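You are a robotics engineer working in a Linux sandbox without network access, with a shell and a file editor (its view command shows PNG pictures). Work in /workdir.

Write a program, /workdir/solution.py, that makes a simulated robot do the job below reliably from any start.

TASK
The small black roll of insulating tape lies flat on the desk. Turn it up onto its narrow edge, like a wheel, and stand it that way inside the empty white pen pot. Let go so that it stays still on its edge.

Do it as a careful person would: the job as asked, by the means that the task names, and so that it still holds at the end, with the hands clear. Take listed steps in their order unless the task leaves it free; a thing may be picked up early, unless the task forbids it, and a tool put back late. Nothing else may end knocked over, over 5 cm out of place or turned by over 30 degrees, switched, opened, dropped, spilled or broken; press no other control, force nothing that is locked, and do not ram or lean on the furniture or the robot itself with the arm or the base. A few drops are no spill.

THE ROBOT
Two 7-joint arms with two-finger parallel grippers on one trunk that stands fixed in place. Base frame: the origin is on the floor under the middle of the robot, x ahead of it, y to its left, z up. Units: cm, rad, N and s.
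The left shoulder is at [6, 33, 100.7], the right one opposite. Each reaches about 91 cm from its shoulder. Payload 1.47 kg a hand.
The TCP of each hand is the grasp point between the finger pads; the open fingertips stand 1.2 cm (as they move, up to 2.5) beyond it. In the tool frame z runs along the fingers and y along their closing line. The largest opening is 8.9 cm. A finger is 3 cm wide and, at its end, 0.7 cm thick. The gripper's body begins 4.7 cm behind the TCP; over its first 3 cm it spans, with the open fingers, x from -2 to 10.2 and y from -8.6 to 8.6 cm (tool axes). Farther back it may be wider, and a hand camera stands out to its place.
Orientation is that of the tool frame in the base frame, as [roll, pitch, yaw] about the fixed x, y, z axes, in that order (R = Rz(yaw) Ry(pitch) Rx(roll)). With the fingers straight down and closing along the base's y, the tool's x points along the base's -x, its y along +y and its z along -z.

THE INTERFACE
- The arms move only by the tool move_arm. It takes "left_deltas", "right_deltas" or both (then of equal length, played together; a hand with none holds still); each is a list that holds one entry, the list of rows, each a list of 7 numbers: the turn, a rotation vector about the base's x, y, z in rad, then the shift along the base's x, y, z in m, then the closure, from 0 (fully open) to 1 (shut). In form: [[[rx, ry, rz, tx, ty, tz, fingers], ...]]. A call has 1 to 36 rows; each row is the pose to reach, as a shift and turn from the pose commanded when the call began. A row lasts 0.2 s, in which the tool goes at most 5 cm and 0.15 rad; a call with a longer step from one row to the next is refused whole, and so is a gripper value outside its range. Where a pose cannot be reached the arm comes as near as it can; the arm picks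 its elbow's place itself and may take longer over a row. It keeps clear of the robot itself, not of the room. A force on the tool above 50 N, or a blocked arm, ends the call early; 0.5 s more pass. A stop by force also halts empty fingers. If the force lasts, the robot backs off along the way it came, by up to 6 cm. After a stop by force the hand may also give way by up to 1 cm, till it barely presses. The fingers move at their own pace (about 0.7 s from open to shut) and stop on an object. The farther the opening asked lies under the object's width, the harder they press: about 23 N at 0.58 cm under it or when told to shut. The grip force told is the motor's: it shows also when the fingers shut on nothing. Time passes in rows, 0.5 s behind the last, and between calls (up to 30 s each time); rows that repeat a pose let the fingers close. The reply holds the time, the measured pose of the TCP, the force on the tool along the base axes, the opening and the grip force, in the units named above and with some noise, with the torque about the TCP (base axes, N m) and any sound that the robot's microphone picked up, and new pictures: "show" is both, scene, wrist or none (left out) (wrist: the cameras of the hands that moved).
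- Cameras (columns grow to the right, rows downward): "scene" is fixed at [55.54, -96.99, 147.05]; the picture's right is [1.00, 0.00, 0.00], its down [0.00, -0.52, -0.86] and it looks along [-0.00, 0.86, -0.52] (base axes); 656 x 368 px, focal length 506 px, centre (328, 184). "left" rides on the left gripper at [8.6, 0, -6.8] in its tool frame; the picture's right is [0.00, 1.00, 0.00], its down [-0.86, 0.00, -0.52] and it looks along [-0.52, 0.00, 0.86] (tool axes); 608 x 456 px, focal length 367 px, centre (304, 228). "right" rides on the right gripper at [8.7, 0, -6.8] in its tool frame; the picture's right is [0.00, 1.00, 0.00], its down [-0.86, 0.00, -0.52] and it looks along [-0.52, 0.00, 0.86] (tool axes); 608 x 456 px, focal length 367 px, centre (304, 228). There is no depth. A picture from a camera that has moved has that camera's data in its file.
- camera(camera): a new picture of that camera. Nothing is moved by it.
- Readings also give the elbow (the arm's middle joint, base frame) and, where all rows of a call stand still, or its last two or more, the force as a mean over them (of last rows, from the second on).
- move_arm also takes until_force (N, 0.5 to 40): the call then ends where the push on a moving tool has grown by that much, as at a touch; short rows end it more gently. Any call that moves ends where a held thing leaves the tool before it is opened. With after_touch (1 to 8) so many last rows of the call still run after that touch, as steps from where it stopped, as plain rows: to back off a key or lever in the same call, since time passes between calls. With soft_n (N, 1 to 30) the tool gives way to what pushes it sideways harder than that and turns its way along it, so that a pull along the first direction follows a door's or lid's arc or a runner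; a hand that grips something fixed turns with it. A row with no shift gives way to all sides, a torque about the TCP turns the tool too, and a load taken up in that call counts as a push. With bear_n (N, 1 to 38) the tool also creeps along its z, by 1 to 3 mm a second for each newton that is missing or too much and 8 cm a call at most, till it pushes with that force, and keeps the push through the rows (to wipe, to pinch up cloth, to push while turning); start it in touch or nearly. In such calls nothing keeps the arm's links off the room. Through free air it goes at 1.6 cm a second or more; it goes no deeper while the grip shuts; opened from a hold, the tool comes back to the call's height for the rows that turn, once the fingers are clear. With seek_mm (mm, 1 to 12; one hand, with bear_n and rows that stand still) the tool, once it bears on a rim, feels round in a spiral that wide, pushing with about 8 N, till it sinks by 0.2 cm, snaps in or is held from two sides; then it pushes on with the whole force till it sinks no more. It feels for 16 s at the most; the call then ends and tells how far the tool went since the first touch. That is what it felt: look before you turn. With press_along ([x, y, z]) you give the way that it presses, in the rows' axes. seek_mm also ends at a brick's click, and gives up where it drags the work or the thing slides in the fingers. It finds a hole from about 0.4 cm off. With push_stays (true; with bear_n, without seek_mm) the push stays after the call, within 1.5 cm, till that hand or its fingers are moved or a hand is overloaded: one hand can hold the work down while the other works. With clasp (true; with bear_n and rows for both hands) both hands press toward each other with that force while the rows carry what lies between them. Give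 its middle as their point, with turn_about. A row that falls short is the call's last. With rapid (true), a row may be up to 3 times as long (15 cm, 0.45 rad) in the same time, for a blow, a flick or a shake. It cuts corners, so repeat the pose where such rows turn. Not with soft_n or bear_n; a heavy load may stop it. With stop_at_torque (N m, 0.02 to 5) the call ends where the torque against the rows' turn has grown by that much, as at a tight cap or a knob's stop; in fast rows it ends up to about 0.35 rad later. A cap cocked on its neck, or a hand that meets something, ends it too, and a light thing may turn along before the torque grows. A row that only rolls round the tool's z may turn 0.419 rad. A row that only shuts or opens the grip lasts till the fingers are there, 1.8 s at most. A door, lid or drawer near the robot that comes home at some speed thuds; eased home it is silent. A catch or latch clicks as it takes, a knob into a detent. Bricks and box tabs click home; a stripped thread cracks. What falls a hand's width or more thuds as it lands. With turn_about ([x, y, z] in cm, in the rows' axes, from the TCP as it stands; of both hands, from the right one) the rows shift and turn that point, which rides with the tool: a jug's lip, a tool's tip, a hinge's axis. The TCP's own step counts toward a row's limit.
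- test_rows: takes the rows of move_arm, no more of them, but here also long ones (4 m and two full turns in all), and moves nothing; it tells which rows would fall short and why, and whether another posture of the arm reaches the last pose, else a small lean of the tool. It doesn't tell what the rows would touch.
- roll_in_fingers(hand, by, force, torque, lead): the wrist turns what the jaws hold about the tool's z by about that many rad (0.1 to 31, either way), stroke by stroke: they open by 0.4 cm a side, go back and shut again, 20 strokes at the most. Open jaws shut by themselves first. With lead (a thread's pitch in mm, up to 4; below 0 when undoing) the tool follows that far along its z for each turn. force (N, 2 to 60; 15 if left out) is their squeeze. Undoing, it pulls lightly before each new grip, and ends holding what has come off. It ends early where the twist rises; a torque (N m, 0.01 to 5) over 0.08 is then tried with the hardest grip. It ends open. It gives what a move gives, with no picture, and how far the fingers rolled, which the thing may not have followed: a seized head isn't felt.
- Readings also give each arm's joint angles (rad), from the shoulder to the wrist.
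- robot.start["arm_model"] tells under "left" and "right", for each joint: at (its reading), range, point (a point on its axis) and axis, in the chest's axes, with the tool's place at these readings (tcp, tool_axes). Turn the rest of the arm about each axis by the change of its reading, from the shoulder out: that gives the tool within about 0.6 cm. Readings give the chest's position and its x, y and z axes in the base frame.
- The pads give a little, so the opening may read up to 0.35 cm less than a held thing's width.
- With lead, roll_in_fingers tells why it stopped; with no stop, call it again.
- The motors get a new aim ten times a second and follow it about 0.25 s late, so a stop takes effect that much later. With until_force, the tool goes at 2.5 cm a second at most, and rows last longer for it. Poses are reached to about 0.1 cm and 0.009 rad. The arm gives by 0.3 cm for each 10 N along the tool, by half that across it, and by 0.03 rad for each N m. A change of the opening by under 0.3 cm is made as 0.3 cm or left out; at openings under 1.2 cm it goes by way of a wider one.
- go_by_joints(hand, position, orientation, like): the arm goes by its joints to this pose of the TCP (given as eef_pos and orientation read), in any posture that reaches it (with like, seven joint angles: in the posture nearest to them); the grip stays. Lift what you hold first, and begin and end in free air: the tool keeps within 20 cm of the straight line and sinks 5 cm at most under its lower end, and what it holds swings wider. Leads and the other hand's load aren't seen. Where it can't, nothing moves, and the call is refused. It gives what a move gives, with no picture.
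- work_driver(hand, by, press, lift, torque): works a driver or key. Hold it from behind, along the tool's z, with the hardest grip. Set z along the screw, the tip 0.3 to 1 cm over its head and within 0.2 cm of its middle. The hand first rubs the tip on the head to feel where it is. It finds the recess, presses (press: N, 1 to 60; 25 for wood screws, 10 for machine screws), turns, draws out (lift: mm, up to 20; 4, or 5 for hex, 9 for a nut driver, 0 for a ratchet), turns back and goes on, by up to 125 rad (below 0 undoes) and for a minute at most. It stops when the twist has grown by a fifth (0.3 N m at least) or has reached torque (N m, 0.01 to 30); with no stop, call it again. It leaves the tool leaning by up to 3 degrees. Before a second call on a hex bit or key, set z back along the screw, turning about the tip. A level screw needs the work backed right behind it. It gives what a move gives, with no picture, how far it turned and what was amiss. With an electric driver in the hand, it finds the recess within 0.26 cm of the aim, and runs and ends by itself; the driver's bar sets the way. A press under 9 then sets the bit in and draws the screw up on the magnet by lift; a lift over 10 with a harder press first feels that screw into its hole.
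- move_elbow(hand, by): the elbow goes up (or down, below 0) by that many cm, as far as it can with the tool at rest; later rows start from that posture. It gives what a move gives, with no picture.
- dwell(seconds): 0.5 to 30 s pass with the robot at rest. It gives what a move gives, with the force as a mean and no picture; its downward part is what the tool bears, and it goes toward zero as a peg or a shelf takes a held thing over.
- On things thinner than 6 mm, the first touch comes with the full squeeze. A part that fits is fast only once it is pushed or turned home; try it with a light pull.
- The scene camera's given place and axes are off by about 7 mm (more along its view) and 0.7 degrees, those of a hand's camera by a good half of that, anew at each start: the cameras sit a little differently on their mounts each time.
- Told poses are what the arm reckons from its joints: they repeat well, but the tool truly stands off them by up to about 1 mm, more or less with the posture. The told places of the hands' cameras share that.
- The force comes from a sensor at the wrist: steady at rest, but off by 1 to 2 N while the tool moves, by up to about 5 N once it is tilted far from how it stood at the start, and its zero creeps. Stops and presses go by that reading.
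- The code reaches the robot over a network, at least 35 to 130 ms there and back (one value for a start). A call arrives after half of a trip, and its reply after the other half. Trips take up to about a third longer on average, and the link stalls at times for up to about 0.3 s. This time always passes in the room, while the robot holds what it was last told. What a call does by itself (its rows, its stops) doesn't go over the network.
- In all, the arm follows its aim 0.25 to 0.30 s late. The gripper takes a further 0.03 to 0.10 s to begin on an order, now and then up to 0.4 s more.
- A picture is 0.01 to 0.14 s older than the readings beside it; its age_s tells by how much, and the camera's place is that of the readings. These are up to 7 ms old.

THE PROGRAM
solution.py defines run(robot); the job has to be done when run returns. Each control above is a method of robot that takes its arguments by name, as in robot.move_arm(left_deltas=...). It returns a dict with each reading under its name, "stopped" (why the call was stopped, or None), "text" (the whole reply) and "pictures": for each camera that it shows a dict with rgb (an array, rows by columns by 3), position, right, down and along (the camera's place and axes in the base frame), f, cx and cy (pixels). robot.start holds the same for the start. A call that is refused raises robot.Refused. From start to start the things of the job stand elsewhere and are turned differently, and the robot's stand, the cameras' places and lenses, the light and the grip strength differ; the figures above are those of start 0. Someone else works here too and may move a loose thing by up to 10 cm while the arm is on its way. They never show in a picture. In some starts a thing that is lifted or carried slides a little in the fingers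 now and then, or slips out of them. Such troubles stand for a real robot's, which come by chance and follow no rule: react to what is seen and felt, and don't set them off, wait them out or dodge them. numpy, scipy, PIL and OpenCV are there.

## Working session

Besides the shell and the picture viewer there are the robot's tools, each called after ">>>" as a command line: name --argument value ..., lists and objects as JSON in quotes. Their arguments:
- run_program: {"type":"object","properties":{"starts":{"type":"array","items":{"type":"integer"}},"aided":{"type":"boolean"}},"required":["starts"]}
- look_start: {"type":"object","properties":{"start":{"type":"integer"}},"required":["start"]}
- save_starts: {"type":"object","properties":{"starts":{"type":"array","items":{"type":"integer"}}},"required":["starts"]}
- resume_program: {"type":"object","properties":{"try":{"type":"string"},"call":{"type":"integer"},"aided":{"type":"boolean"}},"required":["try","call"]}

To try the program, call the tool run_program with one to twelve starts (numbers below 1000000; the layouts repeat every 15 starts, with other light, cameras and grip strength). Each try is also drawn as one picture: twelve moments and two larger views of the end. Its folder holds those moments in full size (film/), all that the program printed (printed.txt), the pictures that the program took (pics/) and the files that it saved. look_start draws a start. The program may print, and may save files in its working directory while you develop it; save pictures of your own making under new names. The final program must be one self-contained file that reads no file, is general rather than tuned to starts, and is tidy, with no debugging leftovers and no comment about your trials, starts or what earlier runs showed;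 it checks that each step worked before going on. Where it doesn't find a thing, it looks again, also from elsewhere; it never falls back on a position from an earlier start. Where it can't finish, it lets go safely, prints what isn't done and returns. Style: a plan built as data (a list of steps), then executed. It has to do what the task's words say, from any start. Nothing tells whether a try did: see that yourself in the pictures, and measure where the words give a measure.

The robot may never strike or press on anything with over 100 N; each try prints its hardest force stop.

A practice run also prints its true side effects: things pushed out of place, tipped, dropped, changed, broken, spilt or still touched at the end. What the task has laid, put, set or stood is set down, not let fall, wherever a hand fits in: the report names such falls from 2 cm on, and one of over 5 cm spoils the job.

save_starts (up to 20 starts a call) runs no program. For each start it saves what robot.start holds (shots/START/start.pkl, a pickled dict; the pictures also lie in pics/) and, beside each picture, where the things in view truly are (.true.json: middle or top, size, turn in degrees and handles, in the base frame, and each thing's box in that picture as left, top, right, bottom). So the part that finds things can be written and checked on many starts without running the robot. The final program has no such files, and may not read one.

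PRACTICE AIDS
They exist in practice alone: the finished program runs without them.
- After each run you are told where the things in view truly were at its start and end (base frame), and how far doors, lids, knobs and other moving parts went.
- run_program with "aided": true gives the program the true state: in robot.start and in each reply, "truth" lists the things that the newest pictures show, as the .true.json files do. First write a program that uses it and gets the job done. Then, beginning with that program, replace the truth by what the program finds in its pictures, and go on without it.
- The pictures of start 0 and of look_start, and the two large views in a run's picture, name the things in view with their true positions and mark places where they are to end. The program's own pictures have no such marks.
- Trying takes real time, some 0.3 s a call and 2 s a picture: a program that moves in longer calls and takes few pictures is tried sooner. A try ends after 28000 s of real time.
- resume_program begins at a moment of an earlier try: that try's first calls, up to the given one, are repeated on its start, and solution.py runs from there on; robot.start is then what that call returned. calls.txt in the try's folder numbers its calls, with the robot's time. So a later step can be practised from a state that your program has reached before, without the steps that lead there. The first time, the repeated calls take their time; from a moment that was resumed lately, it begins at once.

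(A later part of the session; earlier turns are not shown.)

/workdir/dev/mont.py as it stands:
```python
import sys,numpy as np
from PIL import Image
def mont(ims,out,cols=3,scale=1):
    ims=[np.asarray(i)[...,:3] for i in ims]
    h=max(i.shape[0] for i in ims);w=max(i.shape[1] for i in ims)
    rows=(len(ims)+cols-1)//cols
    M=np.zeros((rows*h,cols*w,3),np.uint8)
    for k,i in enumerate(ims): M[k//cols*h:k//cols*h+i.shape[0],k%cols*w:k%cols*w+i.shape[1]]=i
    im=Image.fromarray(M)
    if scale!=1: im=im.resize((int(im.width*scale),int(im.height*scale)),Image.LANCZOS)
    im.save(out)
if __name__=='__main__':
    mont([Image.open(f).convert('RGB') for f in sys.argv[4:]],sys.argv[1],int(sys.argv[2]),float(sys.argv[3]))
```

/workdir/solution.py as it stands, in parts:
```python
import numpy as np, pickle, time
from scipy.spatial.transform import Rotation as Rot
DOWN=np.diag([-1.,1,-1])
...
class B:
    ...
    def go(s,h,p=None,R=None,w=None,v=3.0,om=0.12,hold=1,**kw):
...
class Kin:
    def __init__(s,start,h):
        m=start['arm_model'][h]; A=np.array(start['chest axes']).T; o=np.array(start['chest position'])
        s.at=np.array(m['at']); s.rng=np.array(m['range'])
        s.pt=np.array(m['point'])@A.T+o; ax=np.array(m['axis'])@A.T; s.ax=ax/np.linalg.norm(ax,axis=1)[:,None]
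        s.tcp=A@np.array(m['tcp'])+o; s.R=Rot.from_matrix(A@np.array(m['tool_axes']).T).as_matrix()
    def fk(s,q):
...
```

View /workdir/v.png

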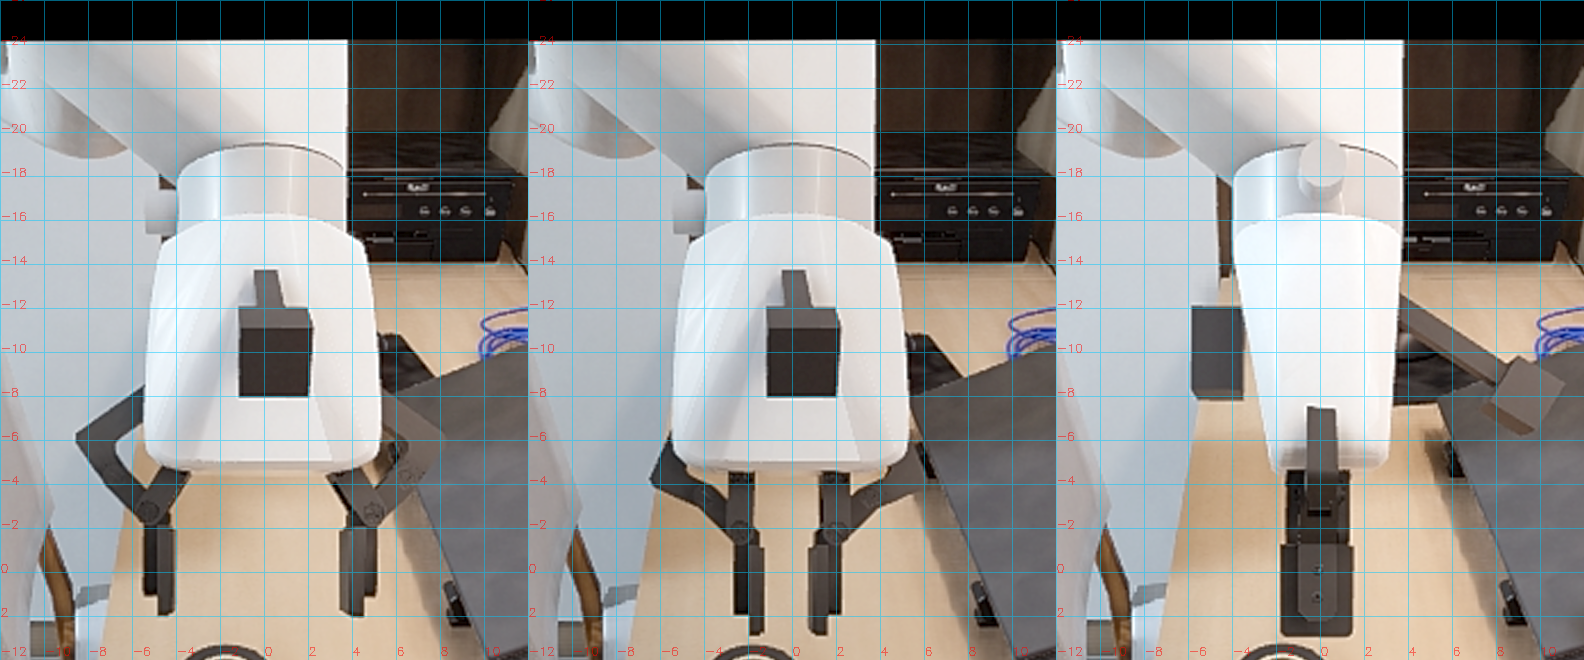

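```bash
cd /workdir; cat > dev/p0_head.py <<'EOF'
"""Stand the roll of insulating tape on its edge inside the empty white pen pot.

One hand takes the flat roll across its diameter and tips it toward the other
hand, which takes it by its flat faces near the rim, lowers it to the floor of
the pot and lets go.  Lengths are in cm, in the base frame unless said otherwise.
"""
from collections import namedtuple
from itertools import product

import cv2
import numpy as np
from scipy import ndimage
from scipy.spatial.transform import Rotation

ROLL_RADIUS, ROLL_WIDTH = 3.1, 1.9
CORE_RADIUS, HOLE_RADIUS = 2.03, 1.7
POT_RADIUS, POT_MOUTH, POT_HEIGHT, POT_FLOOR, POT_BAND = 4.0, 3.7, 9.8, 0.4, 0.7

FULL_OPENING = 8.9
PICK_OPENING = 7.8       # round the roll's diameter
FACE_OPENING = 3.4       # round the roll's flat faces
RELEASE_OPENING = 2.6    # as far as the fingers open inside the pot
NECK = 2.15              # how far the TCP may sink under the rim before the knuckles near it
GRIP_RESERVE = 0.15      # the roll meets the pot's floor this much before that depth

HANDS = ("left", "right")
SIDE = {"left": 1.0, "right": -1.0}
OTHER = {"left": "right", "right": "left"}
UP = np.array([0.0, 0.0, 1.0])

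Pose = namedtuple("Pose", "p R")            # TCP and tool axes (as columns)
Roll = namedtuple("Roll", "centre axis")


class Setback(Exception):
    """A step did not work; `resume` names the step to go on from, if not the usual one."""

    def __init__(self, reason, resume=None):
        super().__init__(reason)
        self.resume = resume


EOF
cat > dev/p1_geom.py <<'EOF'
# ---------------------------------------------------------------- geometry

def norm(v):
    return np.linalg.norm(v, axis=-1)


def unit(v):
    return v / np.maximum(norm(v), 1e-9)[..., None]


def turn(axis, degrees):
    return Rotation.from_rotvec(np.radians(degrees) * np.asarray(axis, float)).as_matrix()


def turn_between(start, end):
    return Rotation.from_matrix(end @ np.swapaxes(start, -1, -2)).as_rotvec()


def leaning(heading, lean):
    """Tool axes with the camera toward `heading` and the fingers swung `lean` degrees that way."""
    return turn(UP, heading) @ turn([0, 1, 0], -lean) @ np.diag([1.0, -1.0, -1.0])


def raised(pose, by):
    return Pose(pose.p + by * UP, pose.R)


def backed(pose, by):
    return Pose(pose.p - by * pose.R[..., 2], pose.R)


def stacked(poses):
    return Pose(np.array([pose.p for pose in poses]), np.array([pose.R for pose in poses]))


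def to_base(pose, roll):
    return Roll(pose.p + pose.R @ roll.centre, pose.R @ roll.axis)


def to_tool(pose, roll):
    return Roll(pose.R.T @ (roll.centre - pose.p), pose.R.T @ roll.axis)


def spokes(axis, count):
    """Unit vectors spread evenly round an axis."""
    first = unit(np.cross(axis, np.eye(3)[np.argmin(np.abs(axis))]))
    angles = np.linspace(0, 2 * np.pi, count, endpoint=False)[:, None]
    return np.cos(angles) * first + np.sin(angles) * np.cross(axis, first)


def fingertip(opening):
    """How far the fingertips stand beyond the TCP; the fingers swing on links of 5.5 cm."""
    return np.sqrt(5.5 ** 2 - (opening / 2 - 0.9) ** 2) - 3.0


def hand_boxes(opening):
    """The hand as boxes (x, y and z spans in the tool frame); the first two are the fingers."""
    pad, tip = opening / 2, fingertip(opening)
    knuckle_y, knuckle_z = 5.5 + 0.38 * opening, -3.6 - 0.32 * opening
    paired = [((-1.6, 1.6), (pad, pad + 1.3), (tip - 4.0, tip)),
              ((-1.5, 1.5), (pad, pad + 2.0), (-4.7, tip - 3.7)),
              ((-0.7, 0.7), (pad + 1.5, pad + 3.3), (-6.0, tip - 5.0)),
              ((-0.7, 0.7), (4.0, knuckle_y), (knuckle_z - 2.2, knuckle_z + 1.0))]
    boxes = [(x, (side * y[0], side * y[1]), z) for x, y, z in paired for side in (1, -1)]
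    return boxes + [((-2.8, 2.8), (-5.3, 5.3), (-10.0, -4.7)),
                    ((-3.7, 3.7), (-5.0, 5.0), (-18.0, -10.0)),
                    ((-5.9, -3.5), (-1.6, 1.6), (-12.0, -7.7)),
                    ((3.0, 7.5), (-0.8, 0.8), (-12.5, -8.5)),
                    ((7.0, 11.5), (-1.8, 1.8), (-10.2, -5.8))]


def box_points(boxes, spacing=2.0):
    """Points spread through the boxes, corners included."""
    def along(span):
        return np.linspace(*span, int(np.ceil(abs(span[1] - span[0]) / spacing)) + 1)
    return np.array([point for box in boxes for point in product(*map(along, box))])


class Arm:
    """Kinematics of one arm, for many joint sets at once, in postures with the elbow up."""

    def __init__(self, start, hand):
        model = start["arm_model"][hand]
        chest, origin = np.array(start["chest axes"]).T, np.array(start["chest position"])
        self.at, self.limits = np.array(model["at"]), np.array(model["range"])
        self.points = np.array(model["point"]) @ chest.T + origin
        self.axes = unit(np.array(model["axis"]) @ chest.T)
        self.tool = Pose(chest @ model["tcp"] + origin,
                         Rotation.from_matrix(chest @ np.array(model["tool_axes"]).T).as_matrix())
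        self.shoulder = self.points[0]

    def forward(self, joints):
        """The tool's poses, and each joint's point and axis."""
        R, shift = np.tile(np.eye(3), (len(joints), 1, 1)), np.zeros((len(joints), 3))
        points, axes = [], []
        for j in range(7):
            points.append(R @ self.points[j] + shift)
            axes.append(R @ self.axes[j])
            R = R @ Rotation.from_rotvec(np.outer(joints[:, j] - self.at[j], self.axes[j])).as_matrix()
            shift = points[j] - R @ self.points[j]
        return Pose(R @ self.tool.p + shift, R @ self.tool.R), np.stack(points, 1), np.stack(axes, 1)

    def solve(self, poses):
        """Joint sets for the poses, and their slack (rad) to a limit or a stretched elbow."""
        p, R = poses.p.reshape(-1, 3), poses.R.reshape(-1, 3, 3)
        joints = np.tile([0.0, 0.4, 0.0, 1.6, 0.0, 1.1, 0.0], (len(p), 1))
        wrist = p - 25 * R[:, :, 2] - self.shoulder
        joints[:, 0] = np.arctan2(wrist[:, 1], wrist[:, 0]) * self.axes[0, 2]
        rest = np.swapaxes(self.forward(joints)[0].R, 1, 2) @ R
        joints[:, 6] = (np.arctan2(rest[:, 1, 0] - rest[:, 0, 1], rest[:, 0, 0] + rest[:, 1, 1])
                        * np.sign(self.axes[6] @ self.tool.R[:, 2]))
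        for _ in range(25):
            tool, points, axes = self.forward(joints)
            error = np.hstack([(p - tool.p) / 30, turn_between(tool.R, R)])
            rates = np.concatenate([np.cross(axes, tool.p[:, None] - points) / 30, axes], 2)
            rates[:, 2] = 0
            normal = np.swapaxes(rates, 1, 2) @ rates + 1e-3 * np.eye(6)
            step = (rates @ np.linalg.solve(normal, error[..., None]))[..., 0]
            joints += step * np.minimum(1, 0.3 / (np.abs(step).max(1, keepdims=True) + 1e-9))
        joints[:, 6] = (joints[:, 6] + np.pi) % (2 * np.pi) - np.pi
        slack = np.minimum(joints - self.limits[:, 0], self.limits[:, 1] - joints).min(1)
        slack = np.minimum.reduce([slack, joints[:, 3] - 0.65, joints[:, 5] - 0.05])
        return joints, np.where(norm(error) < 2e-3, slack, -1.0)


EOF
cat > dev/p3_room.py <<'EOF'
# ---------------------------------------------------------------- free space

class Room:
    """What stands on the desk, carved from the pictures: space in front of bare desk is empty."""

    ORIGIN = np.array([25.0, -70.0])
    SHAPE = (95, 140, 45)
    CLUTTER_HEIGHT = 19
    OVERHANG = 4.0

    def __init__(self, views, desk, known):
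        """`known` lists (centre, radius) of things that are not to count as clutter."""
        self.desk = desk
        cells = np.moveaxis(np.indices(self.SHAPE[:2] + (self.CLUTTER_HEIGHT,)), 0, -1)
        cells = cells + np.append(self.ORIGIN, desk)
        around = np.vstack([np.append(centre[:2], desk) + (radius + gap) * spokes(UP, 24)
                            for centre, radius in known for gap in (2, 4, 6)])
        empty = np.zeros(cells.shape[:3], bool)
        for view in views:
            empty |= view.sample(bare_desk(view, around), cells) > 0.9
        top = cells[:, :, 0, :2]
        bare = empty[:, :, 0].copy()
        for centre, radius in known:
            bare |= norm(top - centre[:2]) < radius + 2.5
        bare = ndimage.binary_opening(bare, iterations=2)
        labels = ndimage.label(bare)[0]
        bare = np.isin(labels, [labels[tuple(self.index(centre[:2]).astype(int))] for centre, _ in known])
        before_desk = np.cumsum(bare, 0) == 0
        covered = ndimage.binary_opening(~bare & ~before_desk, np.ones((2, 2)))
        filled = np.zeros(self.SHAPE, bool)
        near_clutter = ndimage.distance_transform_edt(~covered) <= self.OVERHANG
        filled[:, :, :self.CLUTTER_HEIGHT] = ~empty & near_clutter[..., None]
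        # Chair backs may stand before the desk, so that space counts as filled up to their height.
        filled[ndimage.distance_transform_edt(before_desk) > 3, :12] = True
        self.distance = ndimage.distance_transform_edt(~filled) - 0.5
        self.bare_radius = ndimage.distance_transform_edt(bare)

    def index(self, points):
        corner = np.append(self.ORIGIN, self.desk)[:points.shape[-1]]
        return np.moveaxis(points - corner, -1, 0)

    def bare_round(self, points):
        """The radius of bare desk under the points."""
        return ndimage.map_coordinates(self.bare_radius, self.index(points[..., :2]), order=1)

    def gap(self, points, pot):
        """Distance from the points to the clutter and, if one is given, to the pot."""
        gap = ndimage.map_coordinates(self.distance, self.index(points), order=1, mode="nearest")
        if pot is not None:
            beside = norm(points[..., :2] - pot[:2]) - POT_RADIUS
            above = points[..., 2] - self.desk - POT_HEIGHT
            outside = np.hypot(np.maximum(beside, 0), np.maximum(above, 0))
            gap = np.minimum(gap, outside + np.minimum(np.maximum(beside, above), 0))
        return gap

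    def clearance(self, arm, joints, opening, pot, held=None):
        """The least gap round hand, forearm and held roll; only the fingers may near the desk."""
        tool, pivots, _ = arm.forward(joints)
        boxes = hand_boxes(opening)
        front, body = box_points(boxes[:4]), box_points(boxes[4:])
        if held is not None:
            front = np.vstack([front, held.centre + (ROLL_RADIUS + 0.5) * spokes(held.axis, 12)])
        front, body, wrist = (tool.p[:, None] + part @ np.swapaxes(tool.R, 1, 2)
                              for part in (front, body, np.outer([-21, -26], UP)))
        forearm = pivots[:, 4:5] + np.linspace(0, 0.6, 4)[:, None] * (pivots[:, 3:4] - pivots[:, 4:5])
        links = np.concatenate([wrist, forearm], 1)
        return np.minimum.reduce([self.gap(front, pot).min(1), self.gap(body, pot).min(1),
                                  self.gap(links, pot).min(1) - 6.0,
                                  body[..., 2].min(1) - self.desk + 0.5,
                                  links[..., 2].min(1) - self.desk - 6.0])


EOF
cat > dev/p2_vision.py <<'EOF'
# ---------------------------------------------------------------- vision

class View:
    """One picture with its camera; `hands` holds (pose, opening) of the hands that may hide things."""

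    def __init__(self, name, picture, hands):
        self.name, self.hands = name, hands
        self.rgb = cv2.GaussianBlur(np.asarray(picture["rgb"], np.float32), (0, 0), 0.7)
        self.told_position = np.array(picture["position"], float)
        self.told_axes = np.array([picture["right"], picture["down"], picture["along"]], float)
        self.f, self.middle = picture["f"], np.array([picture["cx"], picture["cy"]]) - 0.5
        self.mount(np.zeros(6))

    def mount(self, error):
        """Correct the told camera by a shift and a turn in its own axes."""
        self.position = self.told_position + error[:3] @ self.told_axes
        self.axes = Rotation.from_rotvec(error[3:]).as_matrix().T @ self.told_axes
        return self

    def project(self, points):
        local = (points - self.position) @ self.axes.T
        return self.middle + self.f * local[..., :2] / np.maximum(local[..., 2:], 1e-3)

    def ray(self, pixel):
        return unit(np.append((np.asarray(pixel) - self.middle) / self.f, 1.0) @ self.axes)

    def sample(self, image, points):
        return read(image, self.project(points))


def read(image, pixels):
    """The image's values at the pixels; NaN outside it."""
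    return ndimage.map_coordinates(image, [pixels[..., 1], pixels[..., 0]], order=1, cval=np.nan)


def bare_desk(view, samples):
    """A mask of the pixels with the desk's colour, which is learnt at the sample points."""
    logs = np.log(cv2.GaussianBlur(view.rgb, (0, 0), 1.0) + 8)
    layers = [logs[..., 0] - logs[..., 2], logs[..., 0] - logs[..., 1], logs[..., 0]]
    learnt = np.array([view.sample(layer, samples) for layer in layers])
    learnt = learnt[:, (learnt[0] > 0.15) & (learnt[2] > np.log(110))]
    if learnt.shape[1] < 15:
        return np.zeros(logs.shape[:2], np.float32)
    warmth, redness, light = np.median(learnt, 1)
    mask = ((layers[0] > 0.55 * warmth) & (layers[0] < warmth + 0.4) & (layers[2] > light - 0.5)
            & (np.abs(layers[1] - layers[0] * redness / warmth) < 0.07))
    mask = cv2.morphologyEx(mask.astype(np.uint8), cv2.MORPH_CLOSE, np.ones((2, 2), np.uint8))
    return cv2.morphologyEx(mask, cv2.MORPH_OPEN, np.ones((9, 9), np.uint8)).astype(np.float32)


EOF
cat > dev/p4_plan.py <<'EOF'
# ---------------------------------------------------------------- choice of poses

Choice = namedtuple("Choice", "merit hand pose")
Meeting = namedtuple("Meeting", "giver taker")

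HOVER = 7.0                                   # over a grasp, for the last look
POT_HOVER = POT_HEIGHT - POT_FLOOR + 2.0      # over the pose at the pot's floor
STAND_OFF = 5.0                               # of the taking hand before and after the handover


def rate(room, arm, stages, opening, pot, held=None):
    """Merit of candidates that pass through all stages (stacked poses); -inf where one can't be used."""
    solved = [arm.solve(stage) for stage in stages]
    slack = np.min([slack for _, slack in solved], 0)
    wound = np.ptp([joints[:, 6] for joints, _ in solved], axis=0) > 2.0
    usable = (slack > 0.08) & ~wound
    gap = np.full(len(slack), -np.inf)
    if usable.any():
        gap[usable] = np.min([room.clearance(arm, joints[usable], opening, pot, held)
                              for joints, _ in solved], 0)
    merit = np.minimum(gap, 1.5) * 2 + np.minimum(gap, 3.5) + 5 * np.minimum(slack, 0.35)
    return np.where(gap > 0.3, merit - 0.15 * np.abs(solved[0][0][:, 6]), -np.inf)


def best(hand, poses, merit):
    index = int(np.argmax(merit))
    return Choice(merit[index], hand, Pose(poses.p[index], poses.R[index]))


def flat_grasp(roll, heading, lean):
    """The pose whose pads close across the lying roll's diameter, just clear of the desk."""
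    R = leaning(heading, lean)
    corner = (roll.centre + (0.2 - ROLL_WIDTH / 2) * UP
              - 1.5 * (1 - lean / 55) * turn(UP, heading)[:, 0])
    return Pose(corner + R @ [1.5, 0, -fingertip(2 * ROLL_RADIUS)], R)


def choose_pick(room, arms, hand, roll, pot):
    options = list(product(range(-180, 180, 8), range(20, 51, 5)))
    poses = stacked([flat_grasp(roll, *option) for option in options])
    merit = rate(room, arms[hand], [poses, raised(poses, HOVER), raised(poses, 14)], PICK_OPENING, pot)
    return best(hand, poses, merit - 0.02 * np.abs(np.array(options)[:, 1] - 25))


def face_hold(lean):
    """Where the roll sits in a hand that is to enter the pot with that lean."""
    drop = POT_HEIGHT - POT_FLOOR - ROLL_RADIUS + GRIP_RESERVE
    below_neck = np.array([0.02 * lean, 0, -drop])
    return Roll(leaning(0, lean).T @ below_neck - NECK * UP, np.array([0.0, 1.0, 0.0]))


def in_pot(pot, held, R):
    """The pose with these axes in which the held roll stands on the middle of the pot's floor."""
    return Pose(pot + (POT_FLOOR + ROLL_RADIUS) * UP - R @ held.centre, R)


def lean_of(R):
    return np.degrees(np.arcsin(R[..., 2, 0]))


def neck_offset(pot, poses):
    """How far from the pot's axis the fingers pass through its mouth."""
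    along = (pot[2] + POT_HEIGHT - poses.p[..., 2]) / poses.R[..., 2, 2]
    return norm((poses.p + along[..., None] * poses.R[..., 2] - pot)[..., :2])


def choose_entry(room, arms, hand, pot, held=None):
    """The pose at the pot's floor, for the roll as it is held or else as it had best be held."""
    options = list(product(range(-180, 180, 10), range(-24, 25, 3)))
    poses = stacked([in_pot(pot, held or face_hold(lean), leaning(heading, lean))
                     for heading, lean in options])
    merit = rate(room, arms[hand], [poses, raised(poses, POT_HOVER + 1)], RELEASE_OPENING, None)
    offset = neck_offset(pot, poses)
    merit += 1.5 * np.abs(poses.R[:, 1, 1]) - 0.06 * np.abs(lean_of(poses.R)) - 3 * offset ** 2
    return best(hand, poses, np.where(offset < 0.8, merit, -np.inf))


def taking_pose(roll, outward, hold, flip):
    """The pose that holds the roll as `hold`, by the part of its rim that points `outward`."""
    across = flip * roll.axis
    inward = unit(hold.centre - (fingertip(ROLL_WIDTH) - 1.5) * UP)
    R = (np.column_stack([-outward, across, np.cross(-outward, across)])
         @ np.array([inward, hold.axis, np.cross(inward, hold.axis)]))
    return Pose(roll.centre - R @ hold.centre, R)


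def free_side(pose, roll):
    """The way from the roll's centre to the part of its rim that the giving hand leaves free."""
    outward = unit(np.cross(pose.R[:, 1], roll.axis))
    return outward * np.sign(outward @ pose.R[:, 0])


def choose_meeting(room, arms, giver, held, hold, pot):
    """Where the hands meet: low over bare desk, with the roll's free side tipped up to the taker."""
    spots = np.array(list(product(np.arange(48.0, 85, 3), np.arange(-15.0, 16, 5))))
    spots = spots[np.argsort(-np.minimum(room.bare_round(spots), 9) + 0.05 * spots[:, 0])[:18]]
    identity = Pose(np.zeros(3), np.eye(3))
    face = held.axis * -np.sign(held.axis[2])
    side = free_side(identity, held)
    level = np.array([side, np.cross(face, side), face])
    giving, taking, centres = [], [], []
    for spot, height, swing, tip, flip in product(spots, (8, 12, 16, 22), (-20, 0, 20), (30, 45), (1, -1)):
        R = turn(UP, swing - 90 * SIDE[giver]) @ turn([0, 1, 0], -tip) @ level
        centres.append(np.append(spot, room.desk + height))
        giving.append(Pose(centres[-1] - R @ held.centre, R))
        taking.append(taking_pose(to_base(giving[-1], held), R @ side, hold, flip))
    giving, taking, centres = stacked(giving), stacked(taking), np.array(centres)
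    merit = (rate(room, arms[giver], [giving], FULL_OPENING, pot, held)
             + rate(room, arms[OTHER[giver]], [taking, backed(taking, STAND_OFF)], FACE_OPENING, pot))
    open_desk = np.minimum(room.bare_round(centres), norm(centres[:, :2] - pot[:2]) - POT_RADIUS)
    merit += 0.4 * np.minimum(open_desk, 10) - 0.15 * centres[:, 2]
    merit += np.minimum(-giving.R[:, 2, 2], -taking.R[:, 2, 2]) * 3
    return Meeting(best(giver, giving, merit), best(OTHER[giver], taking, merit))


EOF
cat > dev/p5_rig.py <<'EOF'
# ---------------------------------------------------------------- the robot

class Rig:
    """Moves and pictures, with the latest readings."""

    def __init__(self, robot):
        self.robot, self.readings = robot, robot.start
        self.arms = {hand: Arm(robot.start, hand) for hand in HANDS}
        self.asked = {hand: self.opening(hand) for hand in HANDS}
        self.mounts = {name: np.zeros(6) for name in HANDS + ("scene",)}

    def pose(self, hand):
        return Pose(np.array(self.readings[hand + "_eef_pos"], float),
                    Rotation.from_euler("xyz", self.readings[hand + "_orientation"]).as_matrix())

    def opening(self, hand):
        return self.readings[hand + "_opening"]

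    def joints(self, hand):
        return np.array(self.readings[hand + "_joint angles"], float)

    def view(self, name, picture):
        hands = {hand: (self.pose(hand), self.opening(hand)) for hand in HANDS}
        return View(name, picture, hands).mount(self.mounts[name])

    def look(self, name):
        return self.view(name, self.robot.camera(camera=name)["pictures"][name])

    def follow(self, hand, poses, **options):
        """Run through the poses, one a row; tells whether the hand got through without a stop."""
        closure = float(np.clip(1 - self.asked[hand] / FULL_OPENING, 0, 1))
        while poses:
            start, rows = self.pose(hand), []
            while poses and len(rows) < 36 and (not rows or norm(np.array(rows[-1][:3])) < 2.8):
                pose, poses = poses[0], poses[1:]
                rows.append(turn_between(start.R, pose.R).tolist()
                            + ((pose.p - start.p) / 100).tolist() + [closure])
            self.readings = self.robot.move_arm(**{hand + "_deltas": [rows]}, **options)
            if self.readings["stopped"]:
                return False
        return True

    def straight(self, hand, goal, step=1.5, **options):
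        start = self.pose(hand)
        rotation = turn_between(start.R, goal.R)
        shares = eased(max(norm(goal.p - start.p) / step, norm(rotation) / 0.1))
        return self.follow(hand, [Pose(start.p + share * (goal.p - start.p),
                                       Rotation.from_rotvec(share * rotation).as_matrix() @ start.R)
                                  for share in shares], **options)

    def swing(self, hand, way, step):
        """Follow a finely sampled way (stacked poses), easing in and out."""
        lengths = np.maximum(norm(np.diff(way.p, axis=0)) / step,
                             norm(turn_between(way.R[:-1], way.R[1:])) / 0.12)
        marks = np.append(0, np.cumsum(lengths + 1e-6))
        stops = np.minimum(eased(marks[-1]) * marks[-1], marks[-1])
        turns = Slerp(marks, Rotation.from_matrix(way.R))(stops).as_matrix()
        places = np.column_stack([np.interp(stops, marks, way.p[:, k]) for k in range(3)])
        return self.follow(hand, [Pose(p, R) for p, R in zip(places, turns)])

    def fingers(self, hand, opening):
        self.asked[hand] = opening
        self.follow(hand, [self.pose(hand)] * 3)

    def elbow_up(self, hand, pose):
        """Go to the pose by the joints, into the posture that all poses are chosen for."""
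        self.readings = self.robot.go_by_joints(
            hand=hand, position=pose.p.tolist(),
            orientation=Rotation.from_matrix(pose.R).as_euler("xyz").tolist(),
            like=self.arms[hand].solve(pose)[0][0].tolist())

    def is_at(self, hand, goal, within=0.4):
        pose = self.pose(hand)
        return norm(pose.p - goal.p) < within and norm(turn_between(pose.R, goal.R)) < within / 10


def eased(rows):
    """Shares of a way, one a row, that start and end gently and never exceed 1 / rows a row."""
    count = int(np.ceil(rows)) + 3
    speeds = np.minimum(np.minimum(np.arange(1, count + 1), np.arange(count, 0, -1)) / 4, 1)
    return np.cumsum(speeds) / speeds.sum()


def find_way(room, arm, start, goal, opening, pot, held=None):
    """The way to the goal with the least lift that keeps well clear, else the clearest one."""
    ways = []
    for lift, arrival in sorted(product((0, 5, 10, 16), repeat=2), key=sum):
        corners = stacked([start, raised(start, lift), raised(goal, arrival), goal])
        joints, slack = arm.solve(corners)
        if slack[1:].min() < 0 and (lift or arrival):
            continue
        path = np.vstack([np.linspace(a, b, int(np.abs(b - a).max() / 0.04) + 2)
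                          for a, b in zip(joints, joints[1:])])
        gaps = room.clearance(arm, path, opening, pot, held)
        way = arm.forward(path)[0]
        sag = min(start.p[2], goal.p[2], room.desk + 10) - way.p[:, 2].min()
        ways.append((min(gaps.min(), 4 - sag), way))
        if ways[-1][0] >= min(3.0, gaps[0] - 0.2, gaps[-1] - 0.2):
            break
    return max(ways, key=lambda entry: entry[0])


EOF
sed -i 's/^from scipy.spatial.transform import Rotation$/from scipy.spatial.transform import Rotation, Slerp/' dev/p0_head.py
cat > dev/dbg.py <<'EOF'


# ---- development instrumentation
import pickle as _pk, time as _time
_SHOTS=[]; _TAG=['start']
_oview=Rig.view
def _look(self,name):
    r=self.robot.camera(camera=name)
    self.truth=r.get('truth')
    return self.view(name,r['pictures'][name])
def _view(self,name,picture):
    v=_oview(self,name,picture)
    _SHOTS.append(dict(tag=_TAG[0],name=name,pic=picture,hands={h:((x[0].p,x[0].R),x[1]) for h,x in v.hands.items()},truth=getattr(self,'truth',self.robot.start.get('truth')),mount=self.mounts[name].copy(),time=self.readings['time']))
    v.idx=len(_SHOTS)-1
    return v
Rig.look=_look; Rig.view=_view
_ofollow=Rig.follow
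_LOG=open('moves.txt','w')
def _follow(self,hand,poses,**o):
    ok=_ofollow(self,hand,poses,**o); r=self.readings; p=self.pose(hand)
    tr={t['name'][:3]:(t['centre'],t['tilt']) for t in r.get('truth') or [] if t['name'] in('insulating tape','pen pot') and 'centre' in t}
    extra=[l for l in r['text'].split('\n') if not l.startswith(('time','left_','right_','chest','stops so','left joints','right joints'))]
    print(_TAG[0],hand[0],'t',r['time'],p.p,'err',np.round(p.p-poses[-1].p,2),round(float(norm(turn_between(p.R,poses[-1].R))),3),'w',self.opening(hand),r[hand+'_gripper_force'],'F',r[hand+'_force'],'q',np.round(self.joints(hand),1).tolist(),tr,extra,file=_LOG,flush=True)
    return ok
Rig.follow=_follow
_orun=run
def run(robot):
    try: _orun(robot)
    finally: _pk.dump(_SHOTS,open('shots.pkl','wb'))
EOF
cat > dev/aided_main.py <<'EOF'
def run(robot):
    rig=Rig(robot); arms=rig.arms
    st={}
    def upd(tr):
        for t in tr or []:
            if 'centre' in t and t['name']=='insulating tape': st['roll']=Roll(np.array(t['centre'])+[0,0,0.05*(t['centre'][2]==76.9)],UP)
            if 'centre' in t and t['name']=='pen pot': st['pot']=np.array(t['centre'][:2]+[76.])
            if 'top' in t and t['name']=='pen pot': st['pot']=np.array(t['top'][:2]+[76.])
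    def look(n):
        v=rig.look(n); upd(rig.truth); return v
    def tag(s): _TAG[0]=s
    upd(robot.start['truth'])
    views=[rig.view(n,p) for n,p in robot.start['pictures'].items()]
    M=(st['roll'].centre+st['pot'])/2
    tag('survey'); park={}
    for h in sorted(HANDS,key=lambda h:-SIDE[h]*M[1]):
        park[h]=Pose(np.array([min(M[0]+2,74),np.clip(M[1],-6,6)+16*SIDE[h],104.]),leaning(0,33))
        rig.elbow_up(h,park[h])
    views+=[look(h) for h in HANDS]
    room=Room(views,76.,[(st['roll'].centre,ROLL_RADIUS),(st['pot'],POT_RADIUS)])
    def travel(h,goal,held=None,step=3.5):
        gap,way=find_way(room,arms[h],rig.pose(h),goal,rig.opening(h),st['pot'],held)
        print(_TAG[0],'way gap',round(gap,1),'top',round(way.p[:,2].max(),1)); rig.swing(h,way,step)
    for attempt in range(3):
        t0=_time.time()
        opts=[(choose_pick(room,arms,h,st['roll'],st['pot']),choose_entry(room,arms,OTHER[h],st['pot'])) for h in HANDS]
        pick,entry=max(opts,key=lambda o:o[0].merit+o[1].merit)
        print([(round(a.merit,1),round(b.merit,1)) for a,b in opts],pick.hand,lean_of(pick.pose.R),lean_of(entry.pose.R),_time.time()-t0)
        A,B=pick.hand,entry.hand
        tag('park'); travel(B,Pose(np.array([58,30*SIDE[B],104.]),leaning(-30*SIDE[B],33)))
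        old=st['roll'].centre
        tag('hover'); rig.asked[A]=PICK_OPENING; travel(A,raised(pick.pose,HOVER)); look(A)
        if norm(st['roll'].centre-old)<0.3: break
        print('MOVED',old,st['roll'].centre)
    tag('down'); rig.straight(A,pick.pose,step=0.5,until_force=6); look(A)
    tag('grip'); rig.fingers(A,0); look(A)
    held=to_tool(rig.pose(A),st['roll']); print('held',held)
    tag('lift'); rig.straight(A,raised(pick.pose,HOVER)); look(A)
    hold=face_hold(lean_of(entry.pose.R)); t0=_time.time()
    m=choose_meeting(room,arms,A,held,hold,st['pot']); print('meet',m.giver.merit,m.giver.pose.p,_time.time()-t0)
    tag('offer'); travel(A,m.giver.pose,held,2.5)
    rig.asked[B]=FACE_OPENING; travel(B,backed(m.taker.pose,STAND_OFF)); look(A); look(B)
    print('held',to_tool(rig.pose(A),st['roll']).centre)
    if rig.opening(A)<5: print('LOST'); return
    goal=Pose(st['roll'].centre-m.taker.pose.R@hold.centre,m.taker.pose.R)
    tag('reach'); rig.straight(B,goal,step=0.5,until_force=5); look(A)
    tag('take'); rig.fingers(B,0); rig.fingers(A,FULL_OPENING)
    tag('part'); rig.straight(B,backed(goal,STAND_OFF)); look(A); look(B)
    held=Roll(to_tool(rig.pose(B),st['roll']).centre,hold.axis); print('hold',hold.centre,held.centre)
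    tag('watch'); travel(A,Pose(np.array([st['pot'][0]-6,st['pot'][1]+22*SIDE[A],96.]),leaning(-75*SIDE[A],65)))
    entry=choose_entry(room,arms,B,st['pot'],held)
    tag('over'); travel(B,raised(entry.pose,POT_HOVER),held,2.5); look(B); look(A)
    held=Roll(to_tool(rig.pose(B),st['roll']).centre,hold.axis); print('hold',held.centre)
    if rig.opening(B)<1: print('LOST'); return
    goal=in_pot(st['pot'],held,entry.pose.R)
    tag('in'); rig.straight(B,raised(goal,POT_HOVER)); rig.straight(B,raised(goal,1),step=0.5,until_force=4); look(B)
    rig.straight(B,raised(goal,-0.25),step=0.1,until_force=2)
    tag('release'); rig.fingers(B,RELEASE_OPENING); look(B)
    tag('out'); rig.straight(B,raised(goal,POT_HOVER),step=1); rig.fingers(B,FULL_OPENING); look(B); look(A)
EOF
cat dev/p[0-5]_*.py dev/aided_main.py dev/dbg.py > solution.py; cat dev/p[0-5]_*.py > dev/lib.py; python -c "import ast;ast.parse(open('solution.py').read())"
```

```text
(no output)
```

>>> run_program --starts '[1]' --aided true

```text
start 1: the program ran to its end; ended at 34 s after 17 calls; force stops 0; side effects: none; picture: runs/005_start1/film.png
truly, at the start (base frame, cm): insulating tape middle [62.6, -17.7, 76.9], turned 38.0 degrees; pen pot top [62.5, 11.9, 76.4], turned 70.0 degrees; pen pot middle [62.5, 11.9, 80.9], turned 70.0 degrees
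truly, at the end (base frame, cm): insulating tape middle [59.2, -13.5, 76.9], turned 159.0 degrees; pen pot middle [62.5, 11.9, 80.9], turned 70.0 degrees; fineliner pen middle [82.1, -0.3, 84.1], turned -145.0 degrees; fineliner pen middle [81.6, 1.4, 84.4], turned 179.0 degrees; fineliner pen middle [83.5, -1.5, 85.0], turned -109.0 degrees; fineliner pen middle [82.1, 3.2, 84.7], turned 143.0 degrees; fineliner pen middle [85.3, -1.4, 84.1], turned -73.0 degrees; fineliner pen middle [83.6, 4.3, 85.0], turned 107.0 degrees; pen cup middle [84.5, 1.4, 80.7], turned -90.0 degrees; fineliner pen middle [86.9, -0.4, 85.0], turned -37.0 degrees; fineliner pen middle [85.4, 4.1, 84.1], turned 71.0 degrees; fineliner pen middle [87.5, 1.3, 84.7], turned -1.0 degrees; fineliner pen middle [86.9, 3.1, 84.4], turned 35.0 degrees; grey laptop lid middle [87.1, -35.6, 83.5], turned to -0.0 degrees (shut 0.0, open 100.0); notepad middle [93.2, -11.0, 76.3], turned -96.0 degrees; grey laptop middle [88.8, -35.7, 82.7], turned -92.0 degrees
truly, parts that move: grey laptop lid turns from 0 (shut) to 100 (open) degrees: -0 at the start, -0 to -0 on the way, -0 at the end; keyboard number pad zero key slides from 0 (shut) to 2 (open) mm: -0 at the start, -0 to -0 on the way, -0 at the end; keyboard number pad three key slides from 0 (shut) to 2 (open) mm: -0 at the start, -0 to -0 on the way, -0 at the end; keyboard number pad two key slides from 0 (shut) to 2 (open) mm: -0 at the start, -0 to -0 on the way, -0 at the end; keyboard forward arrow key slides from 0 (shut) to 2 (open) mm: -0 at the start, -0 to -0 on the way, -0 at the end; keyboard number pad one key slides from 0 (shut) to 2 (open) mm: -0 at the start, -0 to -0 on the way, -0 at the end; keyboard number pad six key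 slides from 0 (shut) to 2 (open) mm: -0 at the start, -0 to -0 on the way, -0 at the end
[(np.float64(8.2), np.float64(8.5)), (np.float64(8.0), np.float64(9.7))] right 25.0 0.0 0.41413235664367676
park way gap 12.7 top 104.0
hover way gap 4.0 top 104.0
held Roll(centre=array([-0.33858357,  0.0848577 ,  1.72938149]), axis=array([ 0.42412911, -0.00325351, -0.90559589]))
meet 8.987985303790937 [ 62.92070538 -16.22467455  85.26747174] 0.32196879386901855
offer way gap 3.4 top 95.3
offer way gap 2.9 top 104.0
held [-12.43950201  -3.43519914  12.35529832]
LOST
```

```bash
cd /workdir; cat runs/005_start1/moves.txt; cat > dev/sh.py <<'EOF'
import pickle,sys,glob,cv2,numpy as np
from mont import mont
d=glob.glob(f'runs/{int(sys.argv[1]):03d}_*')[0]
S=pickle.load(open(d+'/shots.pkl','rb'))
sel=eval(sys.argv[2]) if len(sys.argv)>2 else range(3,len(S))
ims=[]
for i in sel:
    im=S[i]['pic']['rgb'].copy(); cv2.putText(im,f"{i} {S[i]['tag']} {S[i]['name']}",(5,25),0,.8,(0,255,0),2); ims.append(im)
mont(ims,'v.png',4,float(sys.argv[3]) if len(sys.argv)>3 else .6)
EOF
python dev/sh.py 5
```

```text
park l t 12.1 [ 57.94  29.99 103.95] err [-0.06 -0.01 -0.05] 0.009 w 8.89 0.1 F [0.1, -0.2, 0.1] q [0.3, -0.2, -0.3, 2.2, 0.4, 0.6, -0.8] {'ins': ([62.6, -17.7, 76.9], 0), 'pen': ([62.5, 11.9, 80.9], 0)} []
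hover r t 14.6 [ 62.37 -17.55  85.63] err [ 0.05 -0.   -0.05] 0.004 w 7.8 0.1 F [0.6, 0.4, -1.4] q [0.6, 0.4, -0.3, 2.0, -0.4, 0.5, 1.2] {'ins': ([62.6, -17.7, 76.9], 0), 'pen': ([62.5, 11.9, 80.9], 0)} []
down r t 18.9 [ 62.27 -17.53  78.72] err [-0.05  0.02  0.04] 0.004 w 7.8 0.2 F [0.6, 0.5, -1.4] q [0.7, 0.5, -0.4, 2.0, -0.5, 0.3, 1.3] {'ins': ([62.6, -17.7, 76.9], 0), 'pen': ([62.5, 11.9, 80.9], 0)} []
grip r t 20.7 [ 62.26 -17.53  78.71] err [-0.01  0.   -0.01] 0.0 w 6.16 27.2 F [0.6, 0.6, -1.2] q [0.7, 0.5, -0.4, 2.0, -0.5, 0.3, 1.3] {'ins': ([62.6, -17.8, 77.0], 0), 'pen': ([62.5, 11.9, 80.9], 0)} []
lift r t 23.2 [ 62.29 -17.51  85.68] err [-0.03  0.04 -0.  ] 0.005 w 6.16 28.0 F [0.7, 0.3, -2.1] q [0.6, 0.4, -0.3, 2.0, -0.4, 0.5, 1.2] {'ins': ([62.6, -17.8, 83.9], 0), 'pen': ([62.5, 11.9, 80.9], 0)} []
offer r t 29.2 [ 62.95 -16.31  94.18] err [ 0.03 -0.09  8.91] 0.024 w 0.0 15.4 F [0.0, -1.5, 0.7] q [-0.4, 0.5, 0.5, 1.7, 0.8, 1.1, -2.0] {'ins': ([59.2, -13.5, 76.9], 0), 'pen': ([62.5, 11.9, 80.9], 0)} ['heard: thud', 'stopped in row 24 (right hand): the held thing left the tool; the commanded pose is now the measured one']
offer l t 33.1 [63.05 -6.93 88.64] err [ 0.05  0.02 -0.01] 0.006 w 3.41 0.1 F [0.1, -0.1, 0.1] q [0.4, 0.7, -0.1, 1.5, 1.4, 1.0, -0.5] {'ins': ([59.2, -13.5, 76.9], 0), 'pen': ([62.5, 11.9, 80.9], 0)} []
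```

View /workdir/v.png

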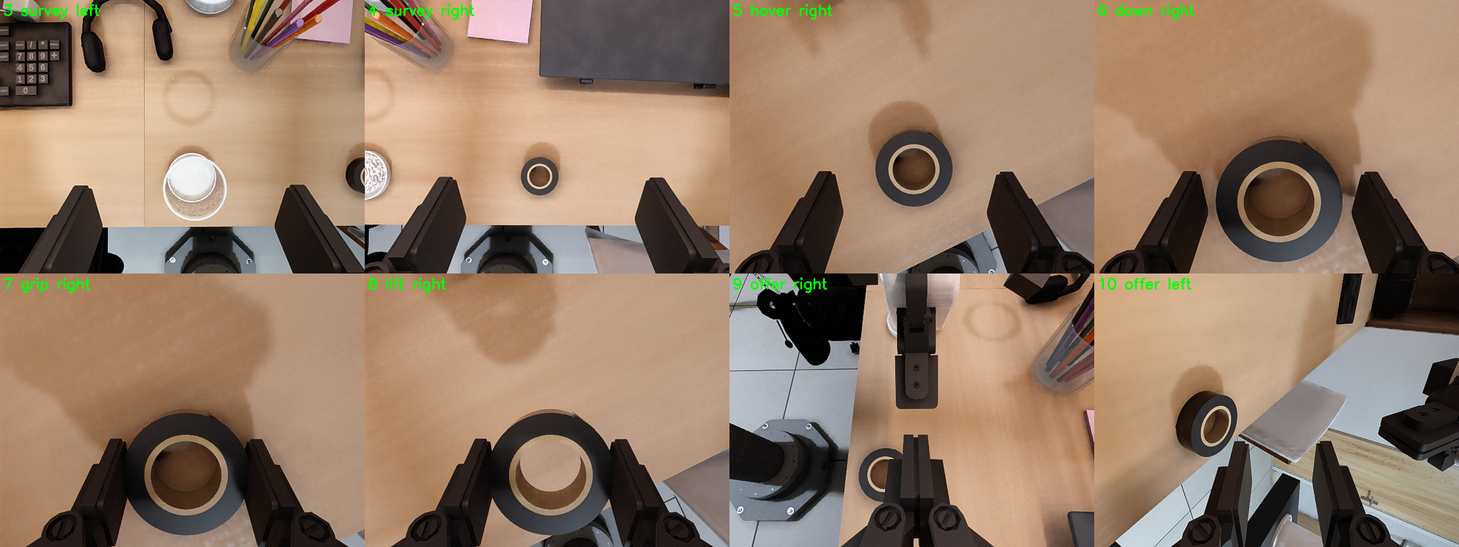

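```bash
cd /workdir; python - <<'EOF'
import re
s=open('dev/p5_rig.py').read()
i=s.index('def find_way')
s=s[:i]+'''def find_way(room, arm, start, goal, opening, pot, held=None):
    """The way to the goal with the least lift that keeps well clear, else the clearest one."""
    ways = []
    for lift, arrival in sorted(product((0, 4, 8, 13, 18), repeat=2), key=sum):
        corners = stacked([start, raised(start, lift), raised(goal, arrival), goal])
        joints, slack = arm.solve(corners)
        if (lift and slack[1] < 0) or (arrival and slack[2] < 0):
            continue
        counts = np.abs(np.diff(joints, axis=0)).max(1) / 0.05 + norm(np.diff(corners.p, axis=0)) / 3 + 2
        path, line = (np.vstack([np.linspace(a, b, int(n)) for a, b, n in zip(ends, ends[1:], counts)])
                      for ends in (joints, corners.p))
        way = arm.forward(path)[0]
        line_path, slack = arm.solve(Pose(line, way.R))
        if slack.min() > 0 and np.abs(np.diff(line_path, axis=0)).max() < 0.3:
            path, way = line_path, Pose(line, way.R)
        gaps = room.clearance(arm, path, opening, pot, held)
        sag = min(start.p[2], goal.p[2], room.desk + 10) - way.p[:, 2].min()
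        ways.append((min(gaps.min(), 4 - sag), way))
        if ways[-1][0] >= min(2.5, gaps[0] - 0.3, gaps[-1] - 0.3):
            break
    return max(ways, key=lambda entry: entry[0])


'''
open('dev/p5_rig.py','w').write(s)
s=open('dev/p4_plan.py').read()
s=s.replace('''    return best(hand, poses, merit - 0.02 * np.abs(np.array(options)[:, 1] - 25))''','''    heading, lean = np.array(options).T
    return best(hand, poses, merit - 0.02 * np.abs(lean - 25) - 0.012 * np.abs(heading + 75 * SIDE[hand]))''')
open('dev/p4_plan.py','w').write(s)
EOF
cat dev/p[0-5]_*.py dev/aided_main.py dev/dbg.py > solution.py
```

```text
(no output)
```

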